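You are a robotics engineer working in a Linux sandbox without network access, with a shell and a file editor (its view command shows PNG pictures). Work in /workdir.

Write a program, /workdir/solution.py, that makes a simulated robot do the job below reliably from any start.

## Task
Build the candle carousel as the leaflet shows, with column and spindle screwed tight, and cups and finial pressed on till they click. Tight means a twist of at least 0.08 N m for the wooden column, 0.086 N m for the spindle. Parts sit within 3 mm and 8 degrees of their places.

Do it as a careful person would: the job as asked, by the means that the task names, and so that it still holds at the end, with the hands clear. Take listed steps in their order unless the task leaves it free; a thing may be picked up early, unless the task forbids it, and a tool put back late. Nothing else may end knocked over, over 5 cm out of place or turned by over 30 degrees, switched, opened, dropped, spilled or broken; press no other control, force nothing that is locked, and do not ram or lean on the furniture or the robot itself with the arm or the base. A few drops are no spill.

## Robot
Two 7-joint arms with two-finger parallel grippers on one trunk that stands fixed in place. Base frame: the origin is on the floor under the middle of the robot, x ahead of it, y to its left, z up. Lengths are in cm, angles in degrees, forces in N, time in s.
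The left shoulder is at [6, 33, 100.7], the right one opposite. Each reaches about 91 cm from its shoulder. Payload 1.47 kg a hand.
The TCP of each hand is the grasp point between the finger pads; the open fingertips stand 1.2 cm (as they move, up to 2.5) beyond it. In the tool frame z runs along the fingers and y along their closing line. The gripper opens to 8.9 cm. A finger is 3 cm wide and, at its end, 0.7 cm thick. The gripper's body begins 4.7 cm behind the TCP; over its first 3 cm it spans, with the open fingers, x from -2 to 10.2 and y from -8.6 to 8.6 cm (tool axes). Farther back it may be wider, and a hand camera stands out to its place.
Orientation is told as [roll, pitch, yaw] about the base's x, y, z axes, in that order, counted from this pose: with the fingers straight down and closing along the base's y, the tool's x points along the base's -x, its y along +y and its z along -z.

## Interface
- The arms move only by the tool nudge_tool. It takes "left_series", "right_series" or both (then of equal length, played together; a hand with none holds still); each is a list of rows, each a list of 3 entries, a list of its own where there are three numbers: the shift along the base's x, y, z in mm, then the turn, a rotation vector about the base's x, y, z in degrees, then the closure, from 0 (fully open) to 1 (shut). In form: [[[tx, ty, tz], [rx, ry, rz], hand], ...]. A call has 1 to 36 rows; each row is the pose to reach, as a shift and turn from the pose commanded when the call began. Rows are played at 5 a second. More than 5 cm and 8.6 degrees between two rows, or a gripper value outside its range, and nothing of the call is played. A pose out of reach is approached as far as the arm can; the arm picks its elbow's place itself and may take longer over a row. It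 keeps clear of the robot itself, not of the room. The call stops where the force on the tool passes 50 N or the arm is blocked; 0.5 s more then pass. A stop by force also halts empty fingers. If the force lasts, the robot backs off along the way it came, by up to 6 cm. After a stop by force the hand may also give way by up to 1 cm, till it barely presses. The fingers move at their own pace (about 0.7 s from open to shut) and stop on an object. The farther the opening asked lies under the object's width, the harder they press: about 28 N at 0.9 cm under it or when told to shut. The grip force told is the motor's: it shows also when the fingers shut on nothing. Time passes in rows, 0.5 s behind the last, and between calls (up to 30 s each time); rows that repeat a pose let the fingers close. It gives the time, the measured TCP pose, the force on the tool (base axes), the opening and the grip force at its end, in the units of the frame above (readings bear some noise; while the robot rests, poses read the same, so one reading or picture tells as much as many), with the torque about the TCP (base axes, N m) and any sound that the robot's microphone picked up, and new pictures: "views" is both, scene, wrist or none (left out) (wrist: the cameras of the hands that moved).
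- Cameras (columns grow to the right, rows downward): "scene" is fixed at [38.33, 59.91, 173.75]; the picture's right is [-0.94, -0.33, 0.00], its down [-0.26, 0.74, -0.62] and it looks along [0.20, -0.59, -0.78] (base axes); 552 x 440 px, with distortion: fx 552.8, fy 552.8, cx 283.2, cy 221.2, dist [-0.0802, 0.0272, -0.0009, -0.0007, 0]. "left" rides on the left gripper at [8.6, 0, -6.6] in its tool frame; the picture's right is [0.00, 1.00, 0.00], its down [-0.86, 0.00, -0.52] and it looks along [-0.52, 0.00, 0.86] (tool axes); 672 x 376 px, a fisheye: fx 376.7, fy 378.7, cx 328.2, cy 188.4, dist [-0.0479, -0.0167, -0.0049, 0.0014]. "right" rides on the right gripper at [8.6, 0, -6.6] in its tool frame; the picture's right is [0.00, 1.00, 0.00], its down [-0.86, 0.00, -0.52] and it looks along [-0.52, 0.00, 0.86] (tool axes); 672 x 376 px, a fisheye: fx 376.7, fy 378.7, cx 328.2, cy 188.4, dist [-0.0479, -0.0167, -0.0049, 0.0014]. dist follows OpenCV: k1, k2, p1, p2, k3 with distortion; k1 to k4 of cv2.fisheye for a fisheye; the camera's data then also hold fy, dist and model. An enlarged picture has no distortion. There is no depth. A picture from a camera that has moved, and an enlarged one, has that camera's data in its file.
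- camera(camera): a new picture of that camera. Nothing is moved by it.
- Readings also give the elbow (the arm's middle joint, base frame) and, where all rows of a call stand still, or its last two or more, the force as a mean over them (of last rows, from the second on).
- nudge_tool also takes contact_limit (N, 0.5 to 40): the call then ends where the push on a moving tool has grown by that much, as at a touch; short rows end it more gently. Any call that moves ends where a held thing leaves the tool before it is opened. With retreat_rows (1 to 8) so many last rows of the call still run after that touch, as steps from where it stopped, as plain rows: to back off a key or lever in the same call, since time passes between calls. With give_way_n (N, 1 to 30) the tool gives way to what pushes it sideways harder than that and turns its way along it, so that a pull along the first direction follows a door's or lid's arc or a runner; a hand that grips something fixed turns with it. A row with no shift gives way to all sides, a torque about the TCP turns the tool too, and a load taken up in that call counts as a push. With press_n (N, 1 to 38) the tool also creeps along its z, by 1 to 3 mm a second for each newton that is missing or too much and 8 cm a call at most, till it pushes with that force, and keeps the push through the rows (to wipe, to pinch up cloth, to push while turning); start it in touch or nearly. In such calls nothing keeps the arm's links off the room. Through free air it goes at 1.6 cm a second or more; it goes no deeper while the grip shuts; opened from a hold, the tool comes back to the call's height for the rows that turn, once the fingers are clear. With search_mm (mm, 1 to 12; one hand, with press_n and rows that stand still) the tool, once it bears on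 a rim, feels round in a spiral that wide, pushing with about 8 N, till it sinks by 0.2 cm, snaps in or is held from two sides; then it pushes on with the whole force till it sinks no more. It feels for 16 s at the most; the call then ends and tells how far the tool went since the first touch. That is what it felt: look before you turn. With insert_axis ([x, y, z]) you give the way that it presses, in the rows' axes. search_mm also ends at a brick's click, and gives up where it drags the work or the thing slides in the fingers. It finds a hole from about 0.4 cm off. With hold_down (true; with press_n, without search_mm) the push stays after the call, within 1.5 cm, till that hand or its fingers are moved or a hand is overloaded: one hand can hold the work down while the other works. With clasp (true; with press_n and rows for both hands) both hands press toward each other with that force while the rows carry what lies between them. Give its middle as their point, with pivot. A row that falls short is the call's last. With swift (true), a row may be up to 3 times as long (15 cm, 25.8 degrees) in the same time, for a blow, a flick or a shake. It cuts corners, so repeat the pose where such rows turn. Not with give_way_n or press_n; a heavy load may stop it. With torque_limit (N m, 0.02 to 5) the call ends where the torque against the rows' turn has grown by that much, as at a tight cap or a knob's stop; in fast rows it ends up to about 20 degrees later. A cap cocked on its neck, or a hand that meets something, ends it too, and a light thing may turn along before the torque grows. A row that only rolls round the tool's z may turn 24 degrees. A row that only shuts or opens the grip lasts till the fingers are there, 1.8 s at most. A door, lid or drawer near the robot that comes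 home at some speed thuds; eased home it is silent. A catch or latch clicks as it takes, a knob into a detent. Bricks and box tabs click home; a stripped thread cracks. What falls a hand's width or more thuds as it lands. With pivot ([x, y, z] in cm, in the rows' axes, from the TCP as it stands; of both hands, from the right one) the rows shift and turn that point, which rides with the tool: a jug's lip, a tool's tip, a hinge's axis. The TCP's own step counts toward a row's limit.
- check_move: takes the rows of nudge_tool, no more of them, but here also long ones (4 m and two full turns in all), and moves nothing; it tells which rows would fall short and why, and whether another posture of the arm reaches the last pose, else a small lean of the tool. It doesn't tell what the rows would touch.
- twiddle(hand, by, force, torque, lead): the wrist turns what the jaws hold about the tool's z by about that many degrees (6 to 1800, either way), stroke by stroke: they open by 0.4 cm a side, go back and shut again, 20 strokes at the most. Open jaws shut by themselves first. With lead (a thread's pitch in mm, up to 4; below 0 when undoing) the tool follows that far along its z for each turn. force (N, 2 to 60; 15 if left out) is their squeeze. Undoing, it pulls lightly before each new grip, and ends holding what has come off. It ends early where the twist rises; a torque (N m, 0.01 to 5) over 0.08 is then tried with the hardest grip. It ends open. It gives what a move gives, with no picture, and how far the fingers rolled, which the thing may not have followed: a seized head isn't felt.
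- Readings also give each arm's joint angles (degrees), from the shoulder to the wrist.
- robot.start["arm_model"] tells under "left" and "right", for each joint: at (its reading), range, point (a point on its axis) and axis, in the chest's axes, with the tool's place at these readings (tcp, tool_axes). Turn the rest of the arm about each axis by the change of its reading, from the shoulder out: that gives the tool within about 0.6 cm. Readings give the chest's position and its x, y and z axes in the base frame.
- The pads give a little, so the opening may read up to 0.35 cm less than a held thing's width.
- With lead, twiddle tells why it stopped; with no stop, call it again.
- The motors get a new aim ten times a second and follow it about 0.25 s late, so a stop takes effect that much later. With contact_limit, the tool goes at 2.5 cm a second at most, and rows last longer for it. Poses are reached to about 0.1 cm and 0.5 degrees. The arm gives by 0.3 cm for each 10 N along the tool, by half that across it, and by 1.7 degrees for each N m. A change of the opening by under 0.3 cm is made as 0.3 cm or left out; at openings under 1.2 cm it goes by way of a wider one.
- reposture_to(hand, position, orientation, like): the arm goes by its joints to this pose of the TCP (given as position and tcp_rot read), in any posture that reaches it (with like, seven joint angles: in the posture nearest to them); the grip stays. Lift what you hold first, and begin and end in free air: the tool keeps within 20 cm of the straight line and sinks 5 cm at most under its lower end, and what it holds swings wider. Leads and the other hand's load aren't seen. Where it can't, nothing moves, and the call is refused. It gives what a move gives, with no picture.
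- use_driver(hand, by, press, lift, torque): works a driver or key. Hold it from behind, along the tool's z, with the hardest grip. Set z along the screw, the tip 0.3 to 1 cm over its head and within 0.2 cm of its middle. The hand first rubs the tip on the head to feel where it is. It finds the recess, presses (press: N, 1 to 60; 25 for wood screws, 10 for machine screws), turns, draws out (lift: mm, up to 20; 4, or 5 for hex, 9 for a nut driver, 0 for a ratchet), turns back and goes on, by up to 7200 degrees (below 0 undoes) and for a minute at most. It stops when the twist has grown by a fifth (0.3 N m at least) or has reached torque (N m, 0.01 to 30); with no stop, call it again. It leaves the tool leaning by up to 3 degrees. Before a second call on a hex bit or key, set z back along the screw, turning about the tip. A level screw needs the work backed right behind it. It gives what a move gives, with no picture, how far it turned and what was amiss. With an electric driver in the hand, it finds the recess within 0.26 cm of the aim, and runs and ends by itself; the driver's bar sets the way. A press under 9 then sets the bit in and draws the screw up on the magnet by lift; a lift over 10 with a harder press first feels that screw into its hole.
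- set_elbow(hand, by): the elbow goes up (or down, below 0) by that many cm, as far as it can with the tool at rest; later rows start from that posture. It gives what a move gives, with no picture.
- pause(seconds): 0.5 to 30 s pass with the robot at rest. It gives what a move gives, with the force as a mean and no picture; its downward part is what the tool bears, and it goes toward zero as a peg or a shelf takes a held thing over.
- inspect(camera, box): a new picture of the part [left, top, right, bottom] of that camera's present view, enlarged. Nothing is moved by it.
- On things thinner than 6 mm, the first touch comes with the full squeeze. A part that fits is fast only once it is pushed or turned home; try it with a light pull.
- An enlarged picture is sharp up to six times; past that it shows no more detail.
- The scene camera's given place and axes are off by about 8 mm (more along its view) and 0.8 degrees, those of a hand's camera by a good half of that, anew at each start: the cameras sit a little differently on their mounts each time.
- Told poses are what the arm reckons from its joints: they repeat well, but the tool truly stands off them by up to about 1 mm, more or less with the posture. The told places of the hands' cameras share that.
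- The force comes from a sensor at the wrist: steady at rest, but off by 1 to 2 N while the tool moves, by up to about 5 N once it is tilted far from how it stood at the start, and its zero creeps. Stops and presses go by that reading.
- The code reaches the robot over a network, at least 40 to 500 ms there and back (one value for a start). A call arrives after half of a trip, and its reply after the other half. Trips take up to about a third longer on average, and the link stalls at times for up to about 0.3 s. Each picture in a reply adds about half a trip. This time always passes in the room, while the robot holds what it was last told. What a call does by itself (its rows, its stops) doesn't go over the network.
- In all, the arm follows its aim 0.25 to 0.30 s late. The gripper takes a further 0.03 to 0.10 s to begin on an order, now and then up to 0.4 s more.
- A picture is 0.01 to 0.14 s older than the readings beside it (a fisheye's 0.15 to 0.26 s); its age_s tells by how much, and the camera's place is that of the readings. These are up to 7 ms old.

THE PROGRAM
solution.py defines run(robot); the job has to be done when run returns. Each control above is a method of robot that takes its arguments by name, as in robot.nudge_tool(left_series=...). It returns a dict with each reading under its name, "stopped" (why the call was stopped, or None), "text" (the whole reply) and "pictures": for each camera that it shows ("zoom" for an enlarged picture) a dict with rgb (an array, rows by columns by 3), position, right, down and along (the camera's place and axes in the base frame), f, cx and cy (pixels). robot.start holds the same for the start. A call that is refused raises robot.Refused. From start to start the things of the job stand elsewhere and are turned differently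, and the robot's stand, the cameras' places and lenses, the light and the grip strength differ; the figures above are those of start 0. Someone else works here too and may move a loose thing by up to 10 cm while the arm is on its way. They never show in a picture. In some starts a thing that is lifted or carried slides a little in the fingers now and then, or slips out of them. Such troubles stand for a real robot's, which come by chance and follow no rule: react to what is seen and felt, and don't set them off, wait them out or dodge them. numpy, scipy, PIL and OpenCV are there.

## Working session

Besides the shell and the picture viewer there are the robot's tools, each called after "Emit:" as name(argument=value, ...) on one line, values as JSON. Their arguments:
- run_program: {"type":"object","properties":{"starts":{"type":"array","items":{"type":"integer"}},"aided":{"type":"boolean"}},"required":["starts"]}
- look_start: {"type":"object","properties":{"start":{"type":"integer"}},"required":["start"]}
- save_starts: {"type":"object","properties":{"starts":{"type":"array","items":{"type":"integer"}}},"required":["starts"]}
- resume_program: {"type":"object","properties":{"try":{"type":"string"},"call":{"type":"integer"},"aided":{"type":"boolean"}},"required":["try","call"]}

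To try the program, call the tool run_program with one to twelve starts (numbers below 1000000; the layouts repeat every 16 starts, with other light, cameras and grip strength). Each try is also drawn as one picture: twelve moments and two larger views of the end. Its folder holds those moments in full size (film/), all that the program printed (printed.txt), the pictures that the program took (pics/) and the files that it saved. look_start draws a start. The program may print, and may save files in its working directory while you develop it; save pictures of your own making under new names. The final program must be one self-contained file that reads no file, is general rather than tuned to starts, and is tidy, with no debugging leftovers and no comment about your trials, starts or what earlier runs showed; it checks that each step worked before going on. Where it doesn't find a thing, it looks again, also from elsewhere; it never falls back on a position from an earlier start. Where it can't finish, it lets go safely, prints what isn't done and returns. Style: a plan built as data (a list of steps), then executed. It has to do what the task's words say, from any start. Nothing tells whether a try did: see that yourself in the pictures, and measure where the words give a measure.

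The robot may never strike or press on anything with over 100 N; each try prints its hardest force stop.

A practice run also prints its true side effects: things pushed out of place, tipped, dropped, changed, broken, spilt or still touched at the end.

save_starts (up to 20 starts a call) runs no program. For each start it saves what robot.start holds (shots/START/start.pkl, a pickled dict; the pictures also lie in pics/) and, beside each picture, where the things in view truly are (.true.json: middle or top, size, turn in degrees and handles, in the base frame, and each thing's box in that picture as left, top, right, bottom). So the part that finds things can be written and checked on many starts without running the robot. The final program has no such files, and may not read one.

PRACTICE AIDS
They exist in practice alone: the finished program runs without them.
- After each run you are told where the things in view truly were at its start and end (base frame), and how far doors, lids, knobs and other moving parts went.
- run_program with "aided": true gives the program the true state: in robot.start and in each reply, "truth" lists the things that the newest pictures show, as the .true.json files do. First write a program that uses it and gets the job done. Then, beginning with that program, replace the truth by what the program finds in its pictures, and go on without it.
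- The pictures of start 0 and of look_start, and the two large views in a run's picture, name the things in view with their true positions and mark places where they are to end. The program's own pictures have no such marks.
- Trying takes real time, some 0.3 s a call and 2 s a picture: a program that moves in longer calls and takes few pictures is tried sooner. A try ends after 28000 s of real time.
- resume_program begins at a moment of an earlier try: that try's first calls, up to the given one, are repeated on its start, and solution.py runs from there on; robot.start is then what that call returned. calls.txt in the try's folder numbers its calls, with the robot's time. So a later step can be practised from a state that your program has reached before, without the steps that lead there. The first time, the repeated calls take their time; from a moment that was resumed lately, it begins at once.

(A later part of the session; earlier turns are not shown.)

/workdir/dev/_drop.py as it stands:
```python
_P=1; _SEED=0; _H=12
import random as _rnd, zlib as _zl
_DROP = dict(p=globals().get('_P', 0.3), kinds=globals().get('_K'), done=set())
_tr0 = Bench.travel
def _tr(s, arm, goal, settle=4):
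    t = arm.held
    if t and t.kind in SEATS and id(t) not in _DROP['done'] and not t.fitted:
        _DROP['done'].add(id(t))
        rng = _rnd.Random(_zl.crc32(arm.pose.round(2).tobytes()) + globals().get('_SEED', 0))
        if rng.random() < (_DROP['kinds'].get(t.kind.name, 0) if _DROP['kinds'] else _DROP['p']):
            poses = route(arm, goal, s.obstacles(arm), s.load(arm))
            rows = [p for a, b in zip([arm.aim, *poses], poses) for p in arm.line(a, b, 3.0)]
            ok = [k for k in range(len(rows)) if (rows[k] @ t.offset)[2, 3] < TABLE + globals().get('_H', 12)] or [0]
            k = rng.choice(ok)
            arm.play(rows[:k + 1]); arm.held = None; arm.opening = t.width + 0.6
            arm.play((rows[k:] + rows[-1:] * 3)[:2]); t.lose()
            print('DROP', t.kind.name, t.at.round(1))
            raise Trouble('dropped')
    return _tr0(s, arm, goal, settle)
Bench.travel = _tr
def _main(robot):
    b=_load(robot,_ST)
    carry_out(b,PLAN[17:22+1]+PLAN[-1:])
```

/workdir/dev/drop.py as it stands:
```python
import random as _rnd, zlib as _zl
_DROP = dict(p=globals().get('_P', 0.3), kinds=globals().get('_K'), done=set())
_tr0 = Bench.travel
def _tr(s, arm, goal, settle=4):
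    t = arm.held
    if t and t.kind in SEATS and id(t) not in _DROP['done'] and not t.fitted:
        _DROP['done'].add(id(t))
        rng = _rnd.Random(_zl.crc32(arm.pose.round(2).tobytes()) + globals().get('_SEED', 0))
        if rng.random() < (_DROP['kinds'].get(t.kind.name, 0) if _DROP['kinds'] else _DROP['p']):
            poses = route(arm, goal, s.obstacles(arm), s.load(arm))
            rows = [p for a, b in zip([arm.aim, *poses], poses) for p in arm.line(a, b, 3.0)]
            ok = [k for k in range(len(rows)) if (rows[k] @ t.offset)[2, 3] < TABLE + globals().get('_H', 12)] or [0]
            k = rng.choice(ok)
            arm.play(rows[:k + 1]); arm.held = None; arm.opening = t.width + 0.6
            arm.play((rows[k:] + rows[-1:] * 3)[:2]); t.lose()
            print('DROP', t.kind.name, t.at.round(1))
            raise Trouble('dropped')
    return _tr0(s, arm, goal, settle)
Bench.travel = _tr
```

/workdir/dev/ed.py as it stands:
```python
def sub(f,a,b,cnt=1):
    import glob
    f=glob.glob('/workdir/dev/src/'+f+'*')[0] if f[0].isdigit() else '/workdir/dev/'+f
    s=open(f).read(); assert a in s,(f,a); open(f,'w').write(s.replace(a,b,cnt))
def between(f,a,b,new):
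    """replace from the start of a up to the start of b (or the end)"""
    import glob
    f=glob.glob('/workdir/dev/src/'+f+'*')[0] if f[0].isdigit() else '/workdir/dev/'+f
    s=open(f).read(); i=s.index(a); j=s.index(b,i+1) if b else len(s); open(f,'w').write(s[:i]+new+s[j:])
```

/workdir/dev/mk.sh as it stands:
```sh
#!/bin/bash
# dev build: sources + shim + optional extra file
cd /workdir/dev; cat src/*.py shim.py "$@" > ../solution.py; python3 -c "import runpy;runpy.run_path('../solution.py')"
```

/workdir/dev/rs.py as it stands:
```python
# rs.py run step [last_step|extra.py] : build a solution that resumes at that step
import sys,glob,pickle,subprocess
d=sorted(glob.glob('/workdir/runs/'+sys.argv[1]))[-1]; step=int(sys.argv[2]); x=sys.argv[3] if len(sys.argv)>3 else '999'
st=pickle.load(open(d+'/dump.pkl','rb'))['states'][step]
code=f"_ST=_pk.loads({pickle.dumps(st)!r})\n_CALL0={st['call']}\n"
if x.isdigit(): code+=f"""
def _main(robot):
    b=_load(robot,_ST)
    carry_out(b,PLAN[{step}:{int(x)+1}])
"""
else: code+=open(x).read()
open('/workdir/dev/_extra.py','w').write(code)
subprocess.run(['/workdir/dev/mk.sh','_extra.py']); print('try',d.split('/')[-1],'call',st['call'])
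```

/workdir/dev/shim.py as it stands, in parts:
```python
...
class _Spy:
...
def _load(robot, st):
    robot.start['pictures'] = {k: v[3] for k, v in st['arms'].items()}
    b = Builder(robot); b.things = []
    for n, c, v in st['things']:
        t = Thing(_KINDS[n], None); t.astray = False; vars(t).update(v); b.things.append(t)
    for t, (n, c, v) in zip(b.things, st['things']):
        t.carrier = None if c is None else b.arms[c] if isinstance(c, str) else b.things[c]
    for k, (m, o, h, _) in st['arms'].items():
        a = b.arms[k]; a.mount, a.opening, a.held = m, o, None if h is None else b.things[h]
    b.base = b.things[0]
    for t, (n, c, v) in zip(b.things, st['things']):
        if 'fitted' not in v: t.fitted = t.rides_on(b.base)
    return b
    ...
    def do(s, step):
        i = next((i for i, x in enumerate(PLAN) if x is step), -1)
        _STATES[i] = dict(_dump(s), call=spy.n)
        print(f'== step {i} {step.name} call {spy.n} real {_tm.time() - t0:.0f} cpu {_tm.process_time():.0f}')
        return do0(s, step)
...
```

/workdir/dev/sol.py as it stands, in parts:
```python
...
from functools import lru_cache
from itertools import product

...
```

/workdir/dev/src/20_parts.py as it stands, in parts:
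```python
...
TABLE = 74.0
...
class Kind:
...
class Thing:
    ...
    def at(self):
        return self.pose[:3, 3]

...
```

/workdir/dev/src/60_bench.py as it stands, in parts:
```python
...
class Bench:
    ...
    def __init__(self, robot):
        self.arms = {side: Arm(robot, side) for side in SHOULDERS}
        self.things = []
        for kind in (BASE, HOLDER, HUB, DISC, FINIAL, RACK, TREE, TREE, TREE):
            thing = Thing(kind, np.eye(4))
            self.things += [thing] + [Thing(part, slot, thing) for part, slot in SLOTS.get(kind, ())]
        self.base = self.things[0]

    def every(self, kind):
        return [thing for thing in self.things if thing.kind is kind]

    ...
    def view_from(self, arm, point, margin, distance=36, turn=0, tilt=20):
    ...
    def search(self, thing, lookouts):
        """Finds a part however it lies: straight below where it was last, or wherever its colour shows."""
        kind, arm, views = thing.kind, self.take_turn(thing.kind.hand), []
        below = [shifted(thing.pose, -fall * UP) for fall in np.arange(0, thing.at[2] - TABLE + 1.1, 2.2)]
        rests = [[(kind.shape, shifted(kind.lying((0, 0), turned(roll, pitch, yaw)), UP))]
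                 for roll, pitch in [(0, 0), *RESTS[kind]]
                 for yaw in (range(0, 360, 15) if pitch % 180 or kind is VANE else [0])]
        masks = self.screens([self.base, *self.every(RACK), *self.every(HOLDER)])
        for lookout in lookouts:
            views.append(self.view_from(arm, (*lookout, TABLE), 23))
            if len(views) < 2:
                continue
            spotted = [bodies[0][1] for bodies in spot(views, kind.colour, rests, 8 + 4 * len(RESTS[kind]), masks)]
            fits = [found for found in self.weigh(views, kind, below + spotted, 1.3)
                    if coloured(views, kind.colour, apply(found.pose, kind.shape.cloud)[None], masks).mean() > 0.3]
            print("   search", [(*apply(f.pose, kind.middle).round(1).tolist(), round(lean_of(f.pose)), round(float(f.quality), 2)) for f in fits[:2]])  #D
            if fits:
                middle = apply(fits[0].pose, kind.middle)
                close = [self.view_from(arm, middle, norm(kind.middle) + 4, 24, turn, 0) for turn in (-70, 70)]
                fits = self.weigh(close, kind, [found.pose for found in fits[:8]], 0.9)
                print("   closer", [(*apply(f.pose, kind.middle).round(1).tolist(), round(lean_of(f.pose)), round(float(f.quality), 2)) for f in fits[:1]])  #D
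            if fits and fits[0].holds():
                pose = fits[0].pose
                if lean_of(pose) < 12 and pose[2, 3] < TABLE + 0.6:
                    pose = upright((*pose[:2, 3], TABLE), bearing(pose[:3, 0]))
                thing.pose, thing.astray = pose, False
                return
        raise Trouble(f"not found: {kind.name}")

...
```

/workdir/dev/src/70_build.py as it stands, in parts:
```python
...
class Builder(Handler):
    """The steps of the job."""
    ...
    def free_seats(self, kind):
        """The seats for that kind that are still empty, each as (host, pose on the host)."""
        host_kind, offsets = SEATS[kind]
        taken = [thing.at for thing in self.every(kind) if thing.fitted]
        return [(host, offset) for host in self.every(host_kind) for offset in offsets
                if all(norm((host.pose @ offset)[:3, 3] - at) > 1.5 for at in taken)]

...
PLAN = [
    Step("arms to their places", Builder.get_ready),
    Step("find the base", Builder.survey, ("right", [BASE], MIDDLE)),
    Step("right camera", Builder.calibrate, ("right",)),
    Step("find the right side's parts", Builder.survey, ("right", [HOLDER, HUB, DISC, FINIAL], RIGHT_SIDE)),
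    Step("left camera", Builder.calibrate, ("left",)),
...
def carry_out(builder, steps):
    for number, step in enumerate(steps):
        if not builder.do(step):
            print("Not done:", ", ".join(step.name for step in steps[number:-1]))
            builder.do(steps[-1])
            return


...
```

```bash
cd /workdir; ./lg 025_start39 " lo " 150 | sed 's/ q \[.*//' | head -42
```

```text
 lo 0.07
 #444 nudge right_s=3 t 1200.3 [59.58,-3.47,102.3] [-0.1,0.3,-157.2] F [-0.1,-0.1,5.9] T [0.05,-0.03,-0.01] g 1.56
 #445 nudge right_s=3 t 1201.6 [59.56,-3.49,102.29] [0.0,0.5,-157.2] F [0.0,-0.1,11.1] T [0.07,-0.04,-0.01] g 1.56
 #446 nudge right_s=3 t 1202.9 [59.54,-3.45,102.06] [0.1,0.0,-157.2] F [0.4,-0.4,14.5] T [0.07,-0.04,-0.01] g 1.56
 #447 nudge right_s=3 t 1204.2 [59.54,-3.47,101.78] [0.1,0.2,-157.2] F [0.0,-0.1,16.7] T [0.04,0.0,-0.02] g 1.56 heard: snap
 #448 nudge right_s=3 t 1205.4 [59.61,-3.48,101.79] [-0.2,-0.2,-157.3] F [-0.3,-0.2,16.5] T [-0.02,-0.09,-0.02] g 1.56
 #449 nudge right_s=3 t 1206.7 [59.55,-3.49,101.79] [-0.1,-0.6,-157.3] F [2.1,1.5,2.0] T [0.11,-0.11,-0.02] g 1.56
 pressed 21
 #450 nudge right_s=2 t 1208.0 [59.51,-3.54,101.59] [0.1,-1.3,-157.3] F [-0.2,0.0,-0.1] T [0.01,-0.05,-0.01] g 2.89
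 #451 nudge right_s=8 t 1210.2 [59.52,-3.54,105.65] [0.1,-1.3,-157.2] F [0.0,0.1,0.0] T [0.01,-0.03,-0.01] g 2.89
 fit50 v[16] finial [59.59 -3.42 99.4] d [0.05 0.04 0.43] [0.3 -0.6 -0.] q 0.88 seen 1.00 
 fit51 v[16] spindle [59.58 -3.43 84.99] d [-0. -0.01 0.03] [0. 0. 0.] q 0.92 seen 0.16 
 ck [-0.01 0. -0.05] 0.2 0.88
== step 28 hands clear call 452 real 142 cpu 10
 #453 nudge right_s=30 t 1217.4 [58.83,-44.24,103.71] [-0.2,0.3,168.0] F [0.1,0.0,0.0] T [0.01,-0.01,0.0] g 2.89
== end real 149 cpu 11 pics 17 
```

```bash
cd /workdir; ./sm 025_start39 | cut -c1-1200; ./lg 025_start39 "." 130 | sed 's/ q \[.*//' | grep -E "fit|held|heard" | head
```

```text
##### 025_start39
27 finial #389: 4.8 (345,0) LEFT finial: the finial has slipped out of the right hand search [(67.1,-45.3,74.8,86,0.8),(67.2,-44.7,75.7,8,0.61)] closer [(67.1,-45.3,74.7,90,0.87)] tumble ('right',90,0,55,35,[58,-49],-30) search [] search [] search [] search [(58.1,-49.1,75.0,5,0.72),(58.1,-49.1,75.1,4,0.71)] closer [(58.2,-49.1,75.4,0,0.76)] 4.8 (210,0) lo 0.07 <snap> pressed 21 ck [-0.01 0. -0.05] 0.2 0.88
28 hands clear #452:
== end real 149 cpu 11 pics 17
 fit0 v[0] finial [73.37 -42.58 73.95] d [0.09 0.06 -0.05] [0. 0. 0.] q 0.84 seen 1.00 
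 fit25 v[5] finial [67.22 -43.94 74.67] d [0.07 -0.02 -0.04] [-0.4 0. 0.] q 0.86 seen 1.00 
 fit47 v[13] finial [58.17 -49.11 73.95] d [0.01 -0.04 -0.05] [0. 0. 0.] q 0.86 seen 1.00 
 fit48 v[14] finial [58.48 -3.81 102.01] d [0.02 0.02 0.03] [0. 0.1 -0.] q 0.91 seen 0.60 
 fit49 v[15,14] spindle [59.59 -3.41 84.97] d [0.03 -0.02 0.02] [-0. 0. 0.] q 0.85 seen 0.21 
 #447 nudge right_s=3 t 1204.2 [59.54,-3.47,101.78] [0.1,0.2,-157.2] F [0.0,-0.1,16.7] T [0.04,0.0,-0.02] g 1.56 heard: snap
 fit50 v[16] finial [59.59 -3.42 99.4] d [0.05 0.04 0.43] [0.3 -0.6 -0.] q 0.88 seen 1.00 
 fit51 v[16] spindle [59.58 -3.43 84.99] d [-0. -0.01 0.03] [0. 0. 0.] q 0.92 seen 0.16 
```

```bash
cd /workdir/dev; cat > x3.py <<'E'
_ph = Builder.press_home
Builder.press_home = lambda s, arm, most=34: _ph(s, arm, most) if most == 34 else None
def _main(robot):
    b=_load(robot,_ST)
    carry_out(b,PLAN[27:])
E
python3 rs.py 023_start39 27 x3.py
```

```text
try 023_start39 call 389
```

Emit:
resume_program(try="023_start39", call=389, aided=true)

```text
start 39: the program ran to its end; ended at 1121 s after 30 calls; force stops 0; side effects: none; picture: runs/026_start39/film.png
truly, at the start (base frame, cm): carousel base middle [65.4, -9.2, 75.6], turned -102.0 degrees; slim candle middle [74.3, 7.3, 78.4], turned -84.0 degrees; wooden tree middle [60.7, 8.4, 77.2], turned -54.0 degrees; slim candle middle [73.8, 12.3, 78.4], turned -84.0 degrees; wooden tree middle [53.1, 11.4, 77.2], turned -85.0 degrees; slim candle middle [73.3, 17.2, 78.4], turned -84.0 degrees; wooden tree middle [57.5, 19.9, 77.2], turned -84.0 degrees; scalloped disc middle [80.1, -40.2, 74.4], turned -100.0 degrees; vane hub middle [82.9, -27.7, 75.7], turned -99.0 degrees; vane middle [57.2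, -43.0, 76.6], turned -82.0 degrees; vane middle [62.7, -42.3, 76.6], turned -82.0 degrees; vane middle [68.1, -41.6, 76.6], turned -82.0 degrees; vane middle [55.7, -31.5, 76.6], turned 98.0 degrees; vane middle [61.1, -30.8, 76.6], turned 98.0 degrees; vane middle [66.6, -30.1, 76.6], turned 98.0 degrees; candle cup middle [68.9, 6.8, 76.6], turned -84.0 degrees
truly, at the end (base frame, cm): carousel base middle [59.7, -3.5, 75.6], turned -86.0 degrees; slim candle middle [66.6, -3.1, 80.1], turned 179.0 degrees; wooden tree middle [62.8, -8.1, 78.4], turned -20.0 degrees; slim candle middle [55.8, 2.3, 80.1], turned -87.0 degrees; wooden tree middle [54.1, -3.9, 78.4], turned -98.0 degrees; slim candle middle [56.6, -9.9, 80.2], turned -89.0 degrees; wooden tree middle [62.2, 1.5, 78.4], turned -110.0 degrees; scalloped disc middle [59.6, -3.5, 84.5], turned -77.0 degrees; vane hub middle [59.7, -3.5, 97.6], turned -86.0 degrees; vane middle [53.6, -7.7, 97.5], turned -146.0 degrees; vane middle [60.2, -10.9, 97.5], turned -86.0 degrees; vane middle [66.3, -6.7, 97.5], turned -26.0 degrees; vane middle [53.1, -0.3, 97.5], turned 154.0 degrees; vane middle [59.1, 3.8, 97.5], turned 94.0 degrees; vane middle [65.7, 0.6, 97.5], turned 34.0 degrees; candle cup middle [66.7, -3.1, 76.4], turned 169.0 degrees
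```

```bash
cd /workdir; ./sm 026_start39 | cut -c1-600; ./lg 026_start39 " lo " 150 | sed 's/ q \[.*//; s/ T \[[^]]*\]//' | head -30
```

```text
##### 026_start39
27 finial #389: 4.8 (345,0) lo 0.11 <snap> pressed 17 ck [-0.02 0.02 0.] 0.4 0.88
28 hands clear #415:
== end real 55 cpu 2 pics 4
 lo 0.11
 #404 nudge right_s=2 t 1098.3 [59.7,-3.38,102.29] [0.2,-0.1,-156.8] F [0.1,-0.3,0.0] g 2.89
 #405 nudge right_s=10 t 1101.0 [59.63,-3.49,105.0] [-0.3,0.2,-156.8] F [-0.2,-0.3,-0.1] g 2.89
 #406 nudge right_s=1 t 1101.8 [59.63,-3.47,105.02] [0.2,-0.1,-156.8] F [-0.2,-0.4,-0.2] g 2.89
 #407 nudge right_s=2 t 1103.3 [59.62,-3.45,105.03] [0.2,-0.1,-156.7] F [-0.2,-0.3,-0.1] g 0.0
 #408 nudge right_s=3 t 1104.5 [59.64,-3.42,104.75] [0.1,0.2,-156.8] F [-0.4,-0.6,4.4] g 0.0
 #409 nudge right_s=3 t 1105.8 [59.62,-3.45,104.72] [-0.2,0.5,-156.8] F [-0.1,-0.2,10.7] g 0.0
 #410 nudge right_s=3 t 1107.0 [59.64,-3.44,104.6] [0.0,0.1,-156.8] F [-0.6,-0.5,15.6] g 0.0 heard: snap
 #411 nudge right_s=3 t 1108.3 [59.64,-3.44,104.6] [0.0,0.1,-156.8] F [-0.6,-0.4,15.7] g 0.0
 #412 nudge right_s=3 t 1109.6 [59.52,-3.46,104.66] [0.4,-1.2,-156.8] F [0.3,-0.1,2.1] g 0.0
 pressed 17
 #413 nudge right_s=2 t 1110.8 [59.54,-3.44,104.55] [0.1,-1.7,-156.7] F [-0.1,0.0,0.0] g 2.89
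 #414 nudge right_s=8 t 1113.1 [59.52,-3.47,108.54] [0.1,-1.7,-156.7] F [-0.1,0.0,0.0] g 2.89
 fit3 v[3] finial [59.58 -3.4 99.43] d [0.14 0.06 0.26] [0.7 -0.5 -0.] q 0.88 seen 1.00 
 fit4 v[3] spindle [59.56 -3.41 84.97] d [-0.04 0.02 0.01] [0. -0. 0.] q 0.90 seen 0.16 
 ck [-0.02 0.02 0.] 0.4 0.88
== step 28 hands clear call 415 real 49 cpu 2
 #416 nudge right_s=30 t 1120.3 [58.9,-44.35,103.69] [0.1,0.2,167.7] F [0.0,0.0,-0.1] g 2.89
== end real 55 cpu 2 pics 4 
```

```bash
cd /workdir/dev; cat > t.py <<'E'
from ed import *
sub('60','''        for lookout in lookouts:
            views.append(self.view_from(arm, (*lookout, TABLE), 23))
            if len(views) < 2:
                continue
''','''        if norm((thing.at - self.base.at)[:2]) < 5 and thing.at[2] > TABLE + 15:
            views.append(self.view_from(arm, thing.middle, 12, 24))
        turn = next(self.outlooks)
        for number, lookout in enumerate(lookouts):
            views.append(self.view_from(arm, (*lookout, TABLE), 23, turn=turn))
            if not number:
                continue
''')
sub('60','''norm(kind.middle) + 4, 24, turn, 0) for turn in (-70, 70)]''','''norm(kind.middle) + 4, 24, side + turn / 2, 0) for side in (-70, 70)]''')
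sub('60','''        self.base = self.things[0]
''','''        self.base = self.things[0]
        self.outlooks = cycle((0, 50, -50))     # each search looks from another side
''')
sub('10','import product','import cycle, product')
E
python3 t.py; cat > stress.py <<'E'
def _main(robot):
    b = Builder(robot) if '_ST' not in globals() else _load(robot, _ST)
    for step in PLAN[globals().get('_FROM', 0):]:
        if step.action is Builder.add:
            kind = step.arguments[0]
            if not [t for t in b.every(kind) if not t.fitted] or not b.free_seats(kind): continue
        if not b.do(step):
            print('FAILED', step.name); b.do(PLAN[-1])
            if step.action is not Builder.add: return
            bad = [t for t in b.every(kind) if not t.fitted and (t.astray or t.snags or t.misses or t.root is b.base)] or [t for t in b.every(kind) if not t.fitted]
            t = bad[0]
            if t.astray: b.things.remove(t)
            else: t.kind = Kind('junk', kind.shape, kind.colour, kind.hand)
E
sed -i 's/t = Thing(_KINDS\[n\], None)/t = Thing(_KINDS.get(n, VANE), None)/' shim.py
(echo "_P=0.22; _SEED=1; _H=40"; cat drop.py stress.py) > _drop.py; ./mk.sh _drop.py
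```

```text
(no output)
```

Emit:
run_program(starts=[32,33,34,36,37,38], aided=true)

```text
start 32: the program ran to its end; ended at 1399 s after 433 calls; force stops 0; side effects: carousel hub on the floor; picture: runs/027_start32/film.png
truly, at the start (base frame, cm): carousel base middle [70.4, -8.4, 75.6], turned -88.0 degrees; slim candle middle [74.9, 12.8, 78.4], turned -93.0 degrees; wooden tree middle [60.4, 8.6, 77.2], turned -83.0 degrees; slim candle middle [75.1, 17.7, 78.4], turned -93.0 degrees; wooden tree middle [54.3, 17.0, 77.2], turned -115.0 degrees; slim candle middle [75.4, 22.7, 78.4], turned -93.0 degrees; wooden tree middle [61.5, 18.3, 77.2], turned -76.0 degrees; scalloped disc middle [82.1, -35.3, 74.4], turned -90.0 degrees; vane hub middle [74.1, -25.7, 75.7], turned -88.0 degrees; vane middle [56.6, -44.4, 76.6], turned -81.0 degrees; vane middle [62.1, -43.5, 76.6], turned -81.0 degrees; vane middle [67.5, -42.7, 76.6], turned -81.0 degrees; vane middle [54.8, -32.9, 76.6], turned 99.0 degrees; vane middle [60.3, -32.1, 76.6], turned 99.0 degrees; vane middle [65.7, -31.2, 76.6], turned 99.0 degrees; candle cup middle [69.5, 13.0, 76.6], turned -93.0 degrees
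truly, at the end (base frame, cm): carousel base middle [59.9, -3.1, 75.6], turned -69.0 degrees; slim candle middle [66.4, -0.5, 80.1], turned -165.0 degrees; wooden tree middle [54.7, -5.2, 78.4], turned 33.0 degrees; slim candle middle [54.5, 1.2, 80.1], turned -88.0 degrees; wooden tree middle [60.7, 2.4, 78.4], turned -140.0 degrees; slim candle middle [58.9, -10.0, 80.1], turned -45.0 degrees; wooden tree middle [64.3, -6.6, 78.4], turned -99.0 degrees; scalloped disc middle [59.9, -3.2, 84.5], turned -44.0 degrees; vane hub middle [27.4, -60.5, 1.7], turned -19.0 degrees; vane middle [56.6, -44.4, 76.6], turned -81.0 degrees; vane middle [62.1, -43.5, 76.6], turned -81.0 degrees; vane middle [67.5, -42.7, 76.6], turned -81.0 degrees; vane middle [54.8, -32.9, 76.6], turned 99.0 degrees; vane middle [60.3, -32.1, 76.6], turned 99.0 degrees; vane middle [65.7, -31.2, 76.6], turned 99.0 degrees; candle cup middle [66.4, -0.6, 76.4], turned 171.0 degrees

start 33: the program ran to its end; ended at 1935 s after 720 calls; force stops 0; side effects: none; picture: runs/027_start33/film.png
truly, at the start (base frame, cm): carousel base middle [73.0, -7.2, 75.6], turned -88.0 degrees; slim candle middle [72.1, 11.8, 78.4], turned -90.0 degrees; wooden tree middle [54.4, 5.1, 77.2], turned -110.0 degrees; slim candle middle [72.0, 16.8, 78.4], turned -90.0 degrees; wooden tree middle [54.0, 12.9, 77.2], turned -103.0 degrees; slim candle middle [72.0, 21.8, 78.4], turned -90.0 degrees; wooden tree middle [59.4, 24.4, 77.2], turned -115.0 degrees; scalloped disc middle [78.2, -40.5, 74.4], turned -115.0 degrees; vane hub middle [78.3, -26.9, 75.7], turned -75.0 degrees; vane middle [53.9, -39.7, 76.6], turned -111.0 degrees; vane middle [59.0, -41.6, 76.6], turned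 -111.0 degrees; vane middle [64.1, -43.6, 76.6], turned -111.0 degrees; vane middle [58.1, -28.8, 76.6], turned 69.0 degrees; vane middle [63.2, -30.8, 76.6], turned 69.0 degrees; vane middle [68.3, -32.8, 76.6], turned 69.0 degrees; candle cup middle [66.7, 11.7, 76.6], turned -90.0 degrees
truly, at the end (base frame, cm): carousel base middle [59.7, -2.4, 75.6], turned -71.0 degrees; slim candle middle [66.4, -0.2, 80.2], turned 96.0 degrees; wooden tree middle [13.2, 17.6, 5.9], turned -98.0 degrees; slim candle middle [54.5, 2.1, 80.2], turned -102.0 degrees; wooden tree middle [60.8, 3.1, 78.4], turned -114.0 degrees; slim candle middle [58.3, -9.3, 80.1], turned -166.0 degrees; wooden tree middle [54.4, -4.2, 78.4], turned -138.0 degrees; scalloped disc middle [59.6, -2.4, 84.5], turned -56.0 degrees; vane hub middle [59.7, -2.4, 97.6], turned -44.0 degrees; vane middle [54.4, 2.7, 97.5], turned 136.0 degrees; vane middle [52.6, -4.4, 97.5], turned -164.0 degrees; vane middle [57.9, -9.5, 97.5], turned -104.0 degrees; vane middle [65.9, -22.3, 74.7], turned -171.0 degrees; vane middle [61.5, 4.7, 97.5], turned 76.0 degrees; vane middle [66.8, -0.4, 97.5], turned 16.0 degrees; candle cup middle [66.3, -0.2, 76.5], turned -177.0 degrees

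start 34: the program ran to its end; ended at 1718 s after 554 calls; force stops 0; side effects: none; picture: runs/027_start34/film.png
truly, at the start (base frame, cm): carousel base middle [68.6, -8.0, 75.6], turned -112.0 degrees; slim candle middle [73.3, 10.1, 78.4], turned -109.0 degrees; wooden tree middle [57.2, 8.2, 77.2], turned -66.0 degrees; slim candle middle [74.9, 14.9, 78.4], turned -109.0 degrees; wooden tree middle [57.8, 14.8, 77.2], turned -79.0 degrees; slim candle middle [76.5, 19.6, 78.4], turned -109.0 degrees; wooden tree middle [56.2, 21.0, 77.2], turned -61.0 degrees; scalloped disc middle [74.5, -40.2, 74.4], turned -77.0 degrees; vane hub middle [78.2, -26.4, 75.7], turned -99.0 degrees; vane middle [54.6, -40.1, 76.6], turned -96.0 degrees; vane middle [60.0, -40.7, 76.6], turned -96.0 degrees; vane middle [65.5, -41.3, 76.6], turned -96.0 degrees; vane middle [55.8, -28.5, 76.6], turned 84.0 degrees; vane middle [61.3, -29.1, 76.6], turned 84.0 degrees; vane middle [66.8, -29.8, 76.6], turned 84.0 degrees; candle cup middle [68.2, 11.9, 76.6], turned -109.0 degrees
truly, at the end (base frame, cm): carousel base middle [59.9, -2.9, 75.6], turned -92.0 degrees; slim candle middle [66.9, -3.1, 80.1], turned 171.0 degrees; wooden tree middle [63.6, 10.0, 75.3], turned 12.0 degrees; slim candle middle [56.6, 3.2, 80.1], turned -127.0 degrees; wooden tree middle [60.4, 11.7, 75.3], turned 23.0 degrees; slim candle middle [56.3, -8.9, 80.1], turned -22.0 degrees; wooden tree middle [62.9, 1.8, 78.4], turned -78.0 degrees; scalloped disc middle [60.0, -2.9, 84.5], turned -11.0 degrees; vane hub middle [59.9, -3.0, 97.6], turned -70.0 degrees; vane middle [64.6, 2.7, 97.5], turned 50.0 degrees; vane middle [62.0, -37.9, 76.6], turned -98.0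 degrees; vane middle [57.4, 3.9, 97.5], turned 110.0 degrees; vane middle [67.2, -4.2, 97.5], turned -10.0 degrees; vane middle [62.5, -9.8, 97.5], turned -70.0 degrees; vane middle [55.2, -8.6, 97.5], turned -130.0 degrees; candle cup middle [66.9, -3.1, 76.4], turned 177.0 degrees

start 36: the program ran to its end; ended at 1394 s after 546 calls; force stops 0; side effects: none; picture: runs/027_start36/film.png
truly, at the start (base frame, cm): carousel base middle [65.1, -9.6, 75.6], turned -90.0 degrees; slim candle middle [74.9, 11.2, 78.4], turned -86.0 degrees; wooden tree middle [62.3, 6.9, 77.2], turned -117.0 degrees; slim candle middle [74.5, 16.2, 78.4], turned -86.0 degrees; wooden tree middle [54.0, 5.9, 77.2], turned -110.0 degrees; slim candle middle [74.2, 21.1, 78.4], turned -86.0 degrees; wooden tree middle [55.3, 13.9, 77.2], turned -99.0 degrees; scalloped disc middle [78.4, -41.4, 74.4], turned -92.0 degrees; vane hub middle [74.7, -25.5, 75.7], turned -96.0 degrees; vane middle [56.1, -43.3, 76.6], turned -88.0 degrees; vane middle [61.6, -43.1, 76.6], turned -88.0 degrees; vane middle [67.1, -42.8, 76.6], turned -88.0 degrees; vane middle [55.6, -31.7, 76.6], turned 92.0 degrees; vane middle [61.1, -31.5, 76.6], turned 92.0 degrees; vane middle [66.6, -31.3, 76.6], turned 92.0 degrees; candle cup middle [69.5, 10.8, 76.6], turned -86.0 degrees
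truly, at the end (base frame, cm): carousel base middle [60.0, -1.7, 75.6], turned -73.0 degrees; slim candle middle [66.7, 0.3, 80.1], turned -159.0 degrees; wooden tree middle [64.1, -5.5, 78.4], turned 124.0 degrees; slim candle middle [54.9, 3.1, 80.1], turned -78.0 degrees; wooden tree middle [54.6, -3.3, 78.4], turned -92.0 degrees; slim candle middle [58.4, -8.6, 80.1], turned 102.0 degrees; wooden tree middle [61.2, 3.8, 78.4], turned -126.0 degrees; scalloped disc middle [60.0, -1.7, 84.5], turned -13.0 degrees; vane hub middle [60.0, -1.7, 97.6], turned -73.0 degrees; vane middle [55.0, -7.0, 97.5], turned -133.0 degrees; vane middle [62.1, -8.7, 97.5], turned -73.0 degrees; vane middle [67.1, -3.4, 97.5], turned -13.0 degrees; vane middle [52.8, 0.0, 97.5], turned 167.0 degrees; vane middle [57.8, 5.4, 97.5], turned 107.0 degrees; vane middle [65.0, 3.7, 97.5], turned 47.0 degrees; candle cup middle [66.7, 0.4, 76.4], turned -180.0 degrees

start 37: the program ran to its end; ended at 443 s after 179 calls; force stops 0; side effects: none; picture: runs/027_start37/film.png
truly, at the start (base frame, cm): carousel base middle [68.7, -8.8, 75.6], turned -98.0 degrees; slim candle middle [74.4, 12.9, 78.4], turned -93.0 degrees; wooden tree middle [56.9, 7.2, 77.2], turned -70.0 degrees; slim candle middle [74.6, 17.9, 78.4], turned -93.0 degrees; wooden tree middle [62.5, 5.4, 77.2], turned -110.0 degrees; slim candle middle [74.9, 22.9, 78.4], turned -93.0 degrees; wooden tree middle [59.1, 13.7, 77.2], turned -63.0 degrees; scalloped disc middle [78.1, -38.1, 74.4], turned -117.0 degrees; vane hub middle [83.7, -27.2, 75.7], turned -104.0 degrees; vane middle [56.4, -39.2, 76.6], turned -86.0 degrees; vane middle [61.9, -38.8, 76.6], turned -86.0 degrees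; vane middle [67.4, -38.5, 76.6], turned -86.0 degrees; vane middle [55.6, -27.6, 76.6], turned 94.0 degrees; vane middle [61.1, -27.3, 76.6], turned 94.0 degrees; vane middle [66.6, -26.9, 76.6], turned 94.0 degrees; candle cup middle [69.0, 13.2, 76.6], turned -93.0 degrees
truly, at the end (base frame, cm): carousel base middle [59.9, -2.8, 75.6], turned -74.0 degrees; slim candle middle [74.4, 12.9, 78.4], turned -93.0 degrees; wooden tree middle [61.3, 2.6, 78.4], turned -63.0 degrees; slim candle middle [74.6, 17.9, 78.4], turned -93.0 degrees; wooden tree middle [63.9, -6.7, 78.4], turned -36.0 degrees; slim candle middle [74.9, 22.9, 78.4], turned -93.0 degrees; wooden tree middle [54.5, -4.3, 78.4], turned -92.0 degrees; scalloped disc middle [78.1, -38.1, 74.4], turned -117.0 degrees; vane hub middle [83.7, -27.2, 75.7], turned -104.0 degrees; vane middle [56.4, -39.2, 76.6], turned -86.0 degrees; vane middle [61.9, -38.8, 76.6], turned -86.0 degrees; vane middle [67.4, -38.5, 76.6], turned -86.0 degrees; vane middle [55.6, -27.6, 76.6], turned 94.0 degrees; vane middle [61.1, -27.3, 76.6], turned 94.0 degrees; vane middle [66.6, -26.9, 76.6], turned 94.0 degrees; candle cup middle [66.7, -1.0, 76.5], turned 179.0 degrees

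start 38: the program ran to its end; ended at 1575 s after 578 calls; force stops 1, the hardest at 50 N; side effects: none; picture: runs/027_start38/film.png
truly, at the start (base frame, cm): carousel base middle [73.6, -8.4, 75.6], turned -89.0 degrees; slim candle middle [75.8, 13.8, 78.4], turned -77.0 degrees; wooden tree middle [54.9, 2.7, 77.2], turned -71.0 degrees; slim candle middle [74.7, 18.7, 78.4], turned -77.0 degrees; wooden tree middle [61.5, 7.7, 77.2], turned -91.0 degrees; slim candle middle [73.6, 23.6, 78.4], turned -77.0 degrees; wooden tree middle [59.7, 17.7, 77.2], turned -93.0 degrees; scalloped disc middle [77.9, -37.6, 74.4], turned -79.0 degrees; vane hub middle [78.2, -25.5, 75.7], turned -78.0 degrees; vane middle [55.5, -41.8, 76.6], turned -91.0 degrees; vane middle [61.0, -41.9, 76.6], turned -91.0 degrees; vane middle [66.5, -42.0, 76.6], turned -91.0 degrees; vane middle [55.7, -30.2, 76.6], turned 89.0 degrees; vane middle [61.2, -30.3, 76.6], turned 89.0 degrees; vane middle [66.7, -30.4, 76.6], turned 89.0 degrees; candle cup middle [70.5, 12.7, 76.6], turned -77.0 degrees
truly, at the end (base frame, cm): carousel base middle [60.0, -2.4, 75.6], turned -70.0 degrees; slim candle middle [66.5, -0.1, 80.1], turned 148.0 degrees; wooden tree middle [60.9, 3.1, 78.4], turned -65.0 degrees; slim candle middle [54.6, 2.1, 80.2], turned -62.0 degrees; wooden tree middle [54.7, -4.4, 78.4], turned -101.0 degrees; slim candle middle [58.7, -9.3, 80.1], turned 109.0 degrees; wooden tree middle [64.2, -6.1, 78.4], turned -118.0 degrees; scalloped disc middle [60.0, -2.4, 84.5], turned 36.0 degrees; vane hub middle [60.0, -2.4, 97.6], turned -53.0 degrees; vane middle [62.9, 4.3, 97.4], turned 67.0 degrees; vane middle [55.6, 3.5, 97.4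], turned 127.0 degrees; vane middle [52.7, -3.3, 97.5], turned -173.0 degrees; vane middle [69.0, 4.4, 75.2], turned -68.0 degrees; vane middle [67.3, -1.6, 97.5], turned 7.0 degrees; vane middle [69.6, -10.8, 75.0], turned -118.0 degrees; candle cup middle [66.5, -0.1, 76.4], turned -175.0 degrees
```

```bash
cd /workdir; cat > sd <<'E'
#!/bin/bash
# steps with drops or troubles, condensed
./sm "$@" | grep -E "####|DROP|FAILED|[a-z0-9]: (the|no|not|there) " | sed -E 's/ (lo|up|fe|pu) -?[0-9.]+//g; s/ search \[\]/ s/g; s/ search \[(\([^)]*\))[^]]*\]/ S\1/g; s/ closer \[\]/ c/g; s/ closer \[([^]]*)\]/ C\1/g; s/ ck \[[^]]*\] [0-9.]+ [0-9.]+/ ck/g; s/ -inf False/ x/g; s/np.float64\(([0-9]*)[0-9.]*\)/\1/g; s/ [a-z]+( [0-9])?: / | /g; s/ \| dropped//; s/ -?[0-9.]+ \([0-9]+,(-?[0-9]+)\)/ g\1/g' | cut -c1-${W:-520}
E
chmod +x sd; ./sd '027*'
```

```text
##### 027_start32
7 tree 1 #48: g0 DROP tree [59.4 2.5 77.9] S(58.9,3.0,79.4,0,0.77) C(58.9,3.0,79.2,0,0.67) g0 ck
8 tree 2 #84: g0 DROP tree [53.7 -5.4 79.4] S(52.5,-7.4,77.3,101,0.83) C(52.5,-7.4,77.2,101,0.74) tumble ('left',101,0,40,61,[58,32],-180) S(58.1,32.0,77.3,2,0.74) C(58.1,32.0,77.1,0,0.79) g0 ck
20 hub #347: g0 <thud> DROP hub [57.2 -5.6 102.3] s s s s | not | hub s s s s | not | hub s s s s | not | hub s s s s | not | hub FAILED hub
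##### 027_start33
7 tree 1 #52: g0 <thud> DROP tree [55.7 4.4 82.5] <thud> s s s s | not | tree s s s s | not | tree s s s s | not | tree s s s s | not | tree FAILED tree 1
9 tree 3 #119: g0 DROP tree [57.3 9.8 77.6] S(57.6,11.2,77.3,1,0.77) C(57.6,11.2,77.2,0,0.92) g0 ck
11 cup 1 #168: g10 DROP cup [64.9 1.5 79.4] S(65.0,2.4,77.5,0,0.87) C(65.0,2.4,77.4,0,0.75) g0 <snap> pressed 17 ck
12 cup 2 #210: g0 DROP cup [63.6 13.7 77.8] S(64.6,14.6,77.6,0,0.86) C(64.6,14.6,77.6,0,0.9) g0 <snap> pressed 17 ck
16 spindle #317: g0 <thud> DROP spindle [67.9 18.2 86.2] S(68.6,19.3,84.0,0,0.79) C(68.5,19.3,84.0,0,0.83) g0 tw1060 tw1090 tw10 ck
17 candle 1 #354: g0 DROP candle [67.6 1.7 80.3] S(72.2,5.0,74.8,92,0.87) C(72.2,5.0,74.7,90,0.68) tumble ('left',90,89,5,5,[66,41],0) S(66.1,41.0,74.8,90,0.86) C(66.1,41.0,74.7,90,0.62) tumble ('left',90,0,55,35,[58,38],0) S(58.1,38.0,78.1,0,0.91) C(58.1,38.0,78.1,0,0.9) g-5 ck
18 candle 2 #422: g5 DROP candle [59.5 7.8 78.8] S(60.6,8.5,78.1,1,0.85) C(60.6,8.5,78.2,0,0.85) g5 ck
23 vane 3 #524: g0 <thud> DROP vane [57.1 -16.7 90.9] S(53.3,-12.3,75.8,33,0.9) C(53.3,-12.4,75.7,33,0.86) | the robot refused a | it found no way there; nothing moved | the robot refused a | it found no way there; nothing moved | the robot refused a | it found no way there; nothing moved | the robot refused a | it found no way there; nothing moved FAILED vane 3
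27 finial #622: g20 pressed 25 <snap> LEFT | the finial has slipped out of the right hand s s s s | not | finial S(65.6,0.7,76.3,89,0.45) C(65.7,0.7,76.4,90,0.3) s s s | not | finial S(66.0,0.9,76.4,89,0.47) C(66.0,0.8,76.3,89,0.32) s s s | not | finial s s s s | not | finial FAILED finial
##### 027_start34
8 tree 2 #68: g0 DROP tree [55.9 8. 83.9] S(63.6,9.8,75.2,101,0.83) C(63.6,9.8,75.4,101,0.84) | no hand can get at the tree g0 | the tree is not where it was S(60.3,11.6,75.4,102,0.78) C(60.3,11.6,75.3,101,0.89) | no hand can get at the tree | no hand can get at the tree FAILED tree 2
9 tree 3 #96: | no hand can get at the tree | no hand can get at the tree | no hand can get at the tree | no hand can get at the tree | no hand can get at the tree FAILED tree 3
11 cup 1 #96: g10 DROP cup [65.2 -3.1 77.8] S(65.1,-3.0,77.4,1,0.86) C(65.2,-3.0,77.5,0,0.98) g5 <snap> pressed 17 ck
20 hub #299: g10 <thud> DROP hub [69.6 -17.9 86.9] S(70.3,-19.0,75.5,1,0.73) C(70.3,-19.0,75.6,0,0.91) g0 ck
25 vane 5 #397: g0 DROP vane [59.9 -31.3 80.4] S(60.1,-34.9,75.3,8,0.64) C(52.9,-34.5,75.7,60,0.44) S(51.6,-61.6,76.5,82,0.57) C(50.5,-60.7,76.6,77,0.35) S(67.5,-35.7,75.6,98,0.53) C(67.5,-35.8,75.4,101,0.36) S(67.4,-35.7,75.7,101,0.55) C(67.4,-35.8,75.5,103,0.34) | not | vane S(52.7,-34.5,75.7,64,0.56) C(54.0,-34.1,75.4,8,0.43) S(67.5,-35.7,75.5,96,0.58) C(67.4,-35.7,75.1,97,0.41) S(67.5,-35.7,75.5,96,0.58) C(67.4,-35.8,75.2,98,0.42) S(67.5,-35.7,75.5,96,0.58) C(67.4,-35.8,75.2,97,0.42) | not | vane S(53.9,-34.2,7
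##### 027_start36
14 column #203: g0 DROP column [66.1 19.1 79.5] S(60.9,20.0,75.2,90,0.76) C(60.9,20.0,75.2,90,0.79) tumble ('left',90,0,55,35,[58,35],0) S(58.1,35.0,79.0,0,0.84) C(58.1,35.0,79.0,0,0.88) g0 tw1040 ck
15 disc #255: g10 | the disc is not where it was S(78.2,-41.5,74.2,1,0.89) C(78.2,-41.5,74.2,2,0.65) g10 ck
21 vane 1 #375: g5 <thud> DROP vane [64.4 -19.7 87.1] S(65.9,-20.5,74.6,29,0.81) C(65.9,-20.5,74.6,36,0.8) ck
##### 027_start37
7 tree 1 #48: g0 DROP tree [56.9 7.2 82.5] S(56.9,7.2,77.4,1,0.77) C(56.9,7.2,77.3,0,0.91) g0 ck
11 cup 1 #131: g10 DROP cup [65.6 0.9 79.4] S(65.8,2.0,77.5,1,0.87) C(65.8,2.0,77.5,0,0.92) g0 <snap> pressed 25 ck
12 cup 2 #176: g0 | the left hand finds no free way g0 | the left hand finds no free way g0 | the left hand finds no free way g0 | the left hand finds no free way g0 | the left hand finds no free way FAILED cup 2
28 hands clear #176: hands | the left hand finds no free way hands | the left hand finds no free way hands | the left hand finds no free way hands | the left hand finds no free way hands | the left hand finds no free way
13 cup 3 #176: g0 | the left hand finds no free way g0 | the left hand finds no free way g0 | the left hand finds no free way g0 | the left hand finds no free way g0 | the left hand finds no free way FAILED cup 3
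28 hands clear #176: hands | the left hand finds no free way hands | the left hand finds no free way hands | the left hand finds no free way hands | the left hand finds no free way hands | the left hand finds no free way
14 column #176: g0 | the left hand finds no free way g0 | the left hand finds no free way g0 | the left hand finds no free way g0 | the left hand finds no free way g0 | the left hand finds no free way FAILED column
28 hands clear #176: hands | the left hand finds no free way hands | the left hand finds no free way hands | the left hand finds no free way hands | the left hand finds no free way hands | the left hand finds no free way
17 candle 1 #176: g5 | the left hand finds no free way g5 | the left hand finds no free way g5 | the left hand finds no free way g5 | the left hand finds no free way g5 | the left hand finds no free way FAILED candle 1
28 hands clear #176: hands | the left hand finds no free way hands | the left hand finds no free way hands | the left hand finds no free way hands | the left hand finds no free way hands | the left hand finds no free way
18 candle 2 #176: g5 | the left hand finds no free way g5 | the left hand finds no free way g5 | the left hand finds no free way g5 | the left hand finds no free way g5 | the left hand finds no free way FAILED candle 2
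28 hands clear #176: hands | the left hand finds no free way hands | the left hand finds no free way hands | the left hand finds no free way hands | the left hand finds no free way hands | the left hand finds no free way
19 candle 3 #176: g5 | the left hand finds no free way g5 | the left hand finds no free way g5 | the left hand finds no free way g5 | the left hand finds no free way g5 | the left hand finds no free way FAILED candle 3
28 hands clear #176: hands | the left hand finds no free way hands | the left hand finds no free way hands | the left hand finds no free way hands | the left hand finds no free way hands | the left hand finds no free way
20 hub #176: x x tumble ('right',0,np.float64(2.8799817557788805e-10),20,20,[62,-52],0) | the left hand finds no free way x x tumble ('right',0,np.float64(2.8799817557788805e-10),20,20,[62,-52],0) | the left hand finds no free way x x tumble ('right',0,np.float64(2.8799817557788805e-10),20,20,[62,-52],0) | the left hand finds no free way x x tumble ('right',0,np.float64(2.8799817557788805e-10),20,20,[62,-52],0) | the left hand finds no free way x x tumble ('right',0,np.float64(2.8799817557788805e-10),20,20,[62,-52]
28 hands clear #176: hands | the left hand finds no free way hands | the left hand finds no free way hands | the left hand finds no free way hands | the left hand finds no free way hands | the left hand finds no free way
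27 finial #176: x x tumble ('right',0,np.float64(7.448146649868106e-10),20,20,[62,-52],0) | the left hand finds no free way x x tumble ('right',0,np.float64(7.448146649868106e-10),20,20,[62,-52],0) | the left hand finds no free way x x tumble ('right',0,np.float64(7.448146649868106e-10),20,20,[62,-52],0) | the left hand finds no free way x x tumble ('right',0,np.float64(7.448146649868106e-10),20,20,[62,-52],0) | the left hand finds no free way x x tumble ('right',0,np.float64(7.448146649868106e-10),20,20,[62,-52],0
28 hands clear #176: hands | the left hand finds no free way hands | the left hand finds no free way hands | the left hand finds no free way hands | the left hand finds no free way hands | the left hand finds no free way
28 hands clear #176: hands | the left hand finds no free way hands | the left hand finds no free way hands | the left hand finds no free way hands | the left hand finds no free way hands | the left hand finds no free way FAILED hands clear
28 hands clear #176: hands | the left hand finds no free way hands | the left hand finds no free way hands | the left hand finds no free way hands | the left hand finds no free way hands | the left hand finds no free way
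##### 027_start38
15 disc #213: g10 <thud> DROP disc [61.6 -11. 85.4] S(62.0,-13.7,75.5,25,0.87) C(62.1,-13.7,75.5,25,0.69) g5 ck
17 candle 1 #270: g10 DROP candle [69.4 5.4 78.8] S(70.2,6.4,78.1,0,0.91) C(70.1,6.4,78.2,0,0.81) g10 ck
19 candle 3 #319: g-5 DROP candle [66.3 14.1 78.8] S(62.7,14.3,74.7,90,0.87) C(62.8,14.3,74.6,90,0.65) tumble ('left',90,0,60,30,[58,38],0) S(58.1,38.0,78.1,0,0.86) C(58.1,38.0,78.1,0,0.86) g-5 ck
21 vane 1 #388: g5 <thud> DROP vane [63.6 -10.6 94.7] S(69.6,-10.9,74.9,167,0.85) C(69.6,-10.8,74.8,166,0.83) | no hand can get at the vane g5 ck
22 vane 2 #421: g0 DROP vane [56. -32.4 78.9] S(55.5,-28.3,76.1,88,0.64) C(55.6,-28.3,76.4,88,0.7) <thud> | the vane is not in its seat S(69.0,4.4,75.1,116,0.85) C(69.0,4.5,75.3,116,0.85) | no hand can get at the vane g5 ck
25 vane 5 #534: | no hand can get at the vane | no hand can get at the vane | no hand can get at the vane | no hand can get at the vane | no hand can get at the vane FAILED vane 5
26 vane 6 #535: | no hand can get at the vane | no hand can get at the vane | no hand can get at the vane | no hand can get at the vane | no hand can get at the vane FAILED vane 6
27 finial #535: g15 <thud> DROP finial [64.2 -13.5 95.6] S(64.6,-15.0,75.1,1,0.77) C(64.5,-14.9,75.2,0,0.87) g0 <snap> pressed 25 ck
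```

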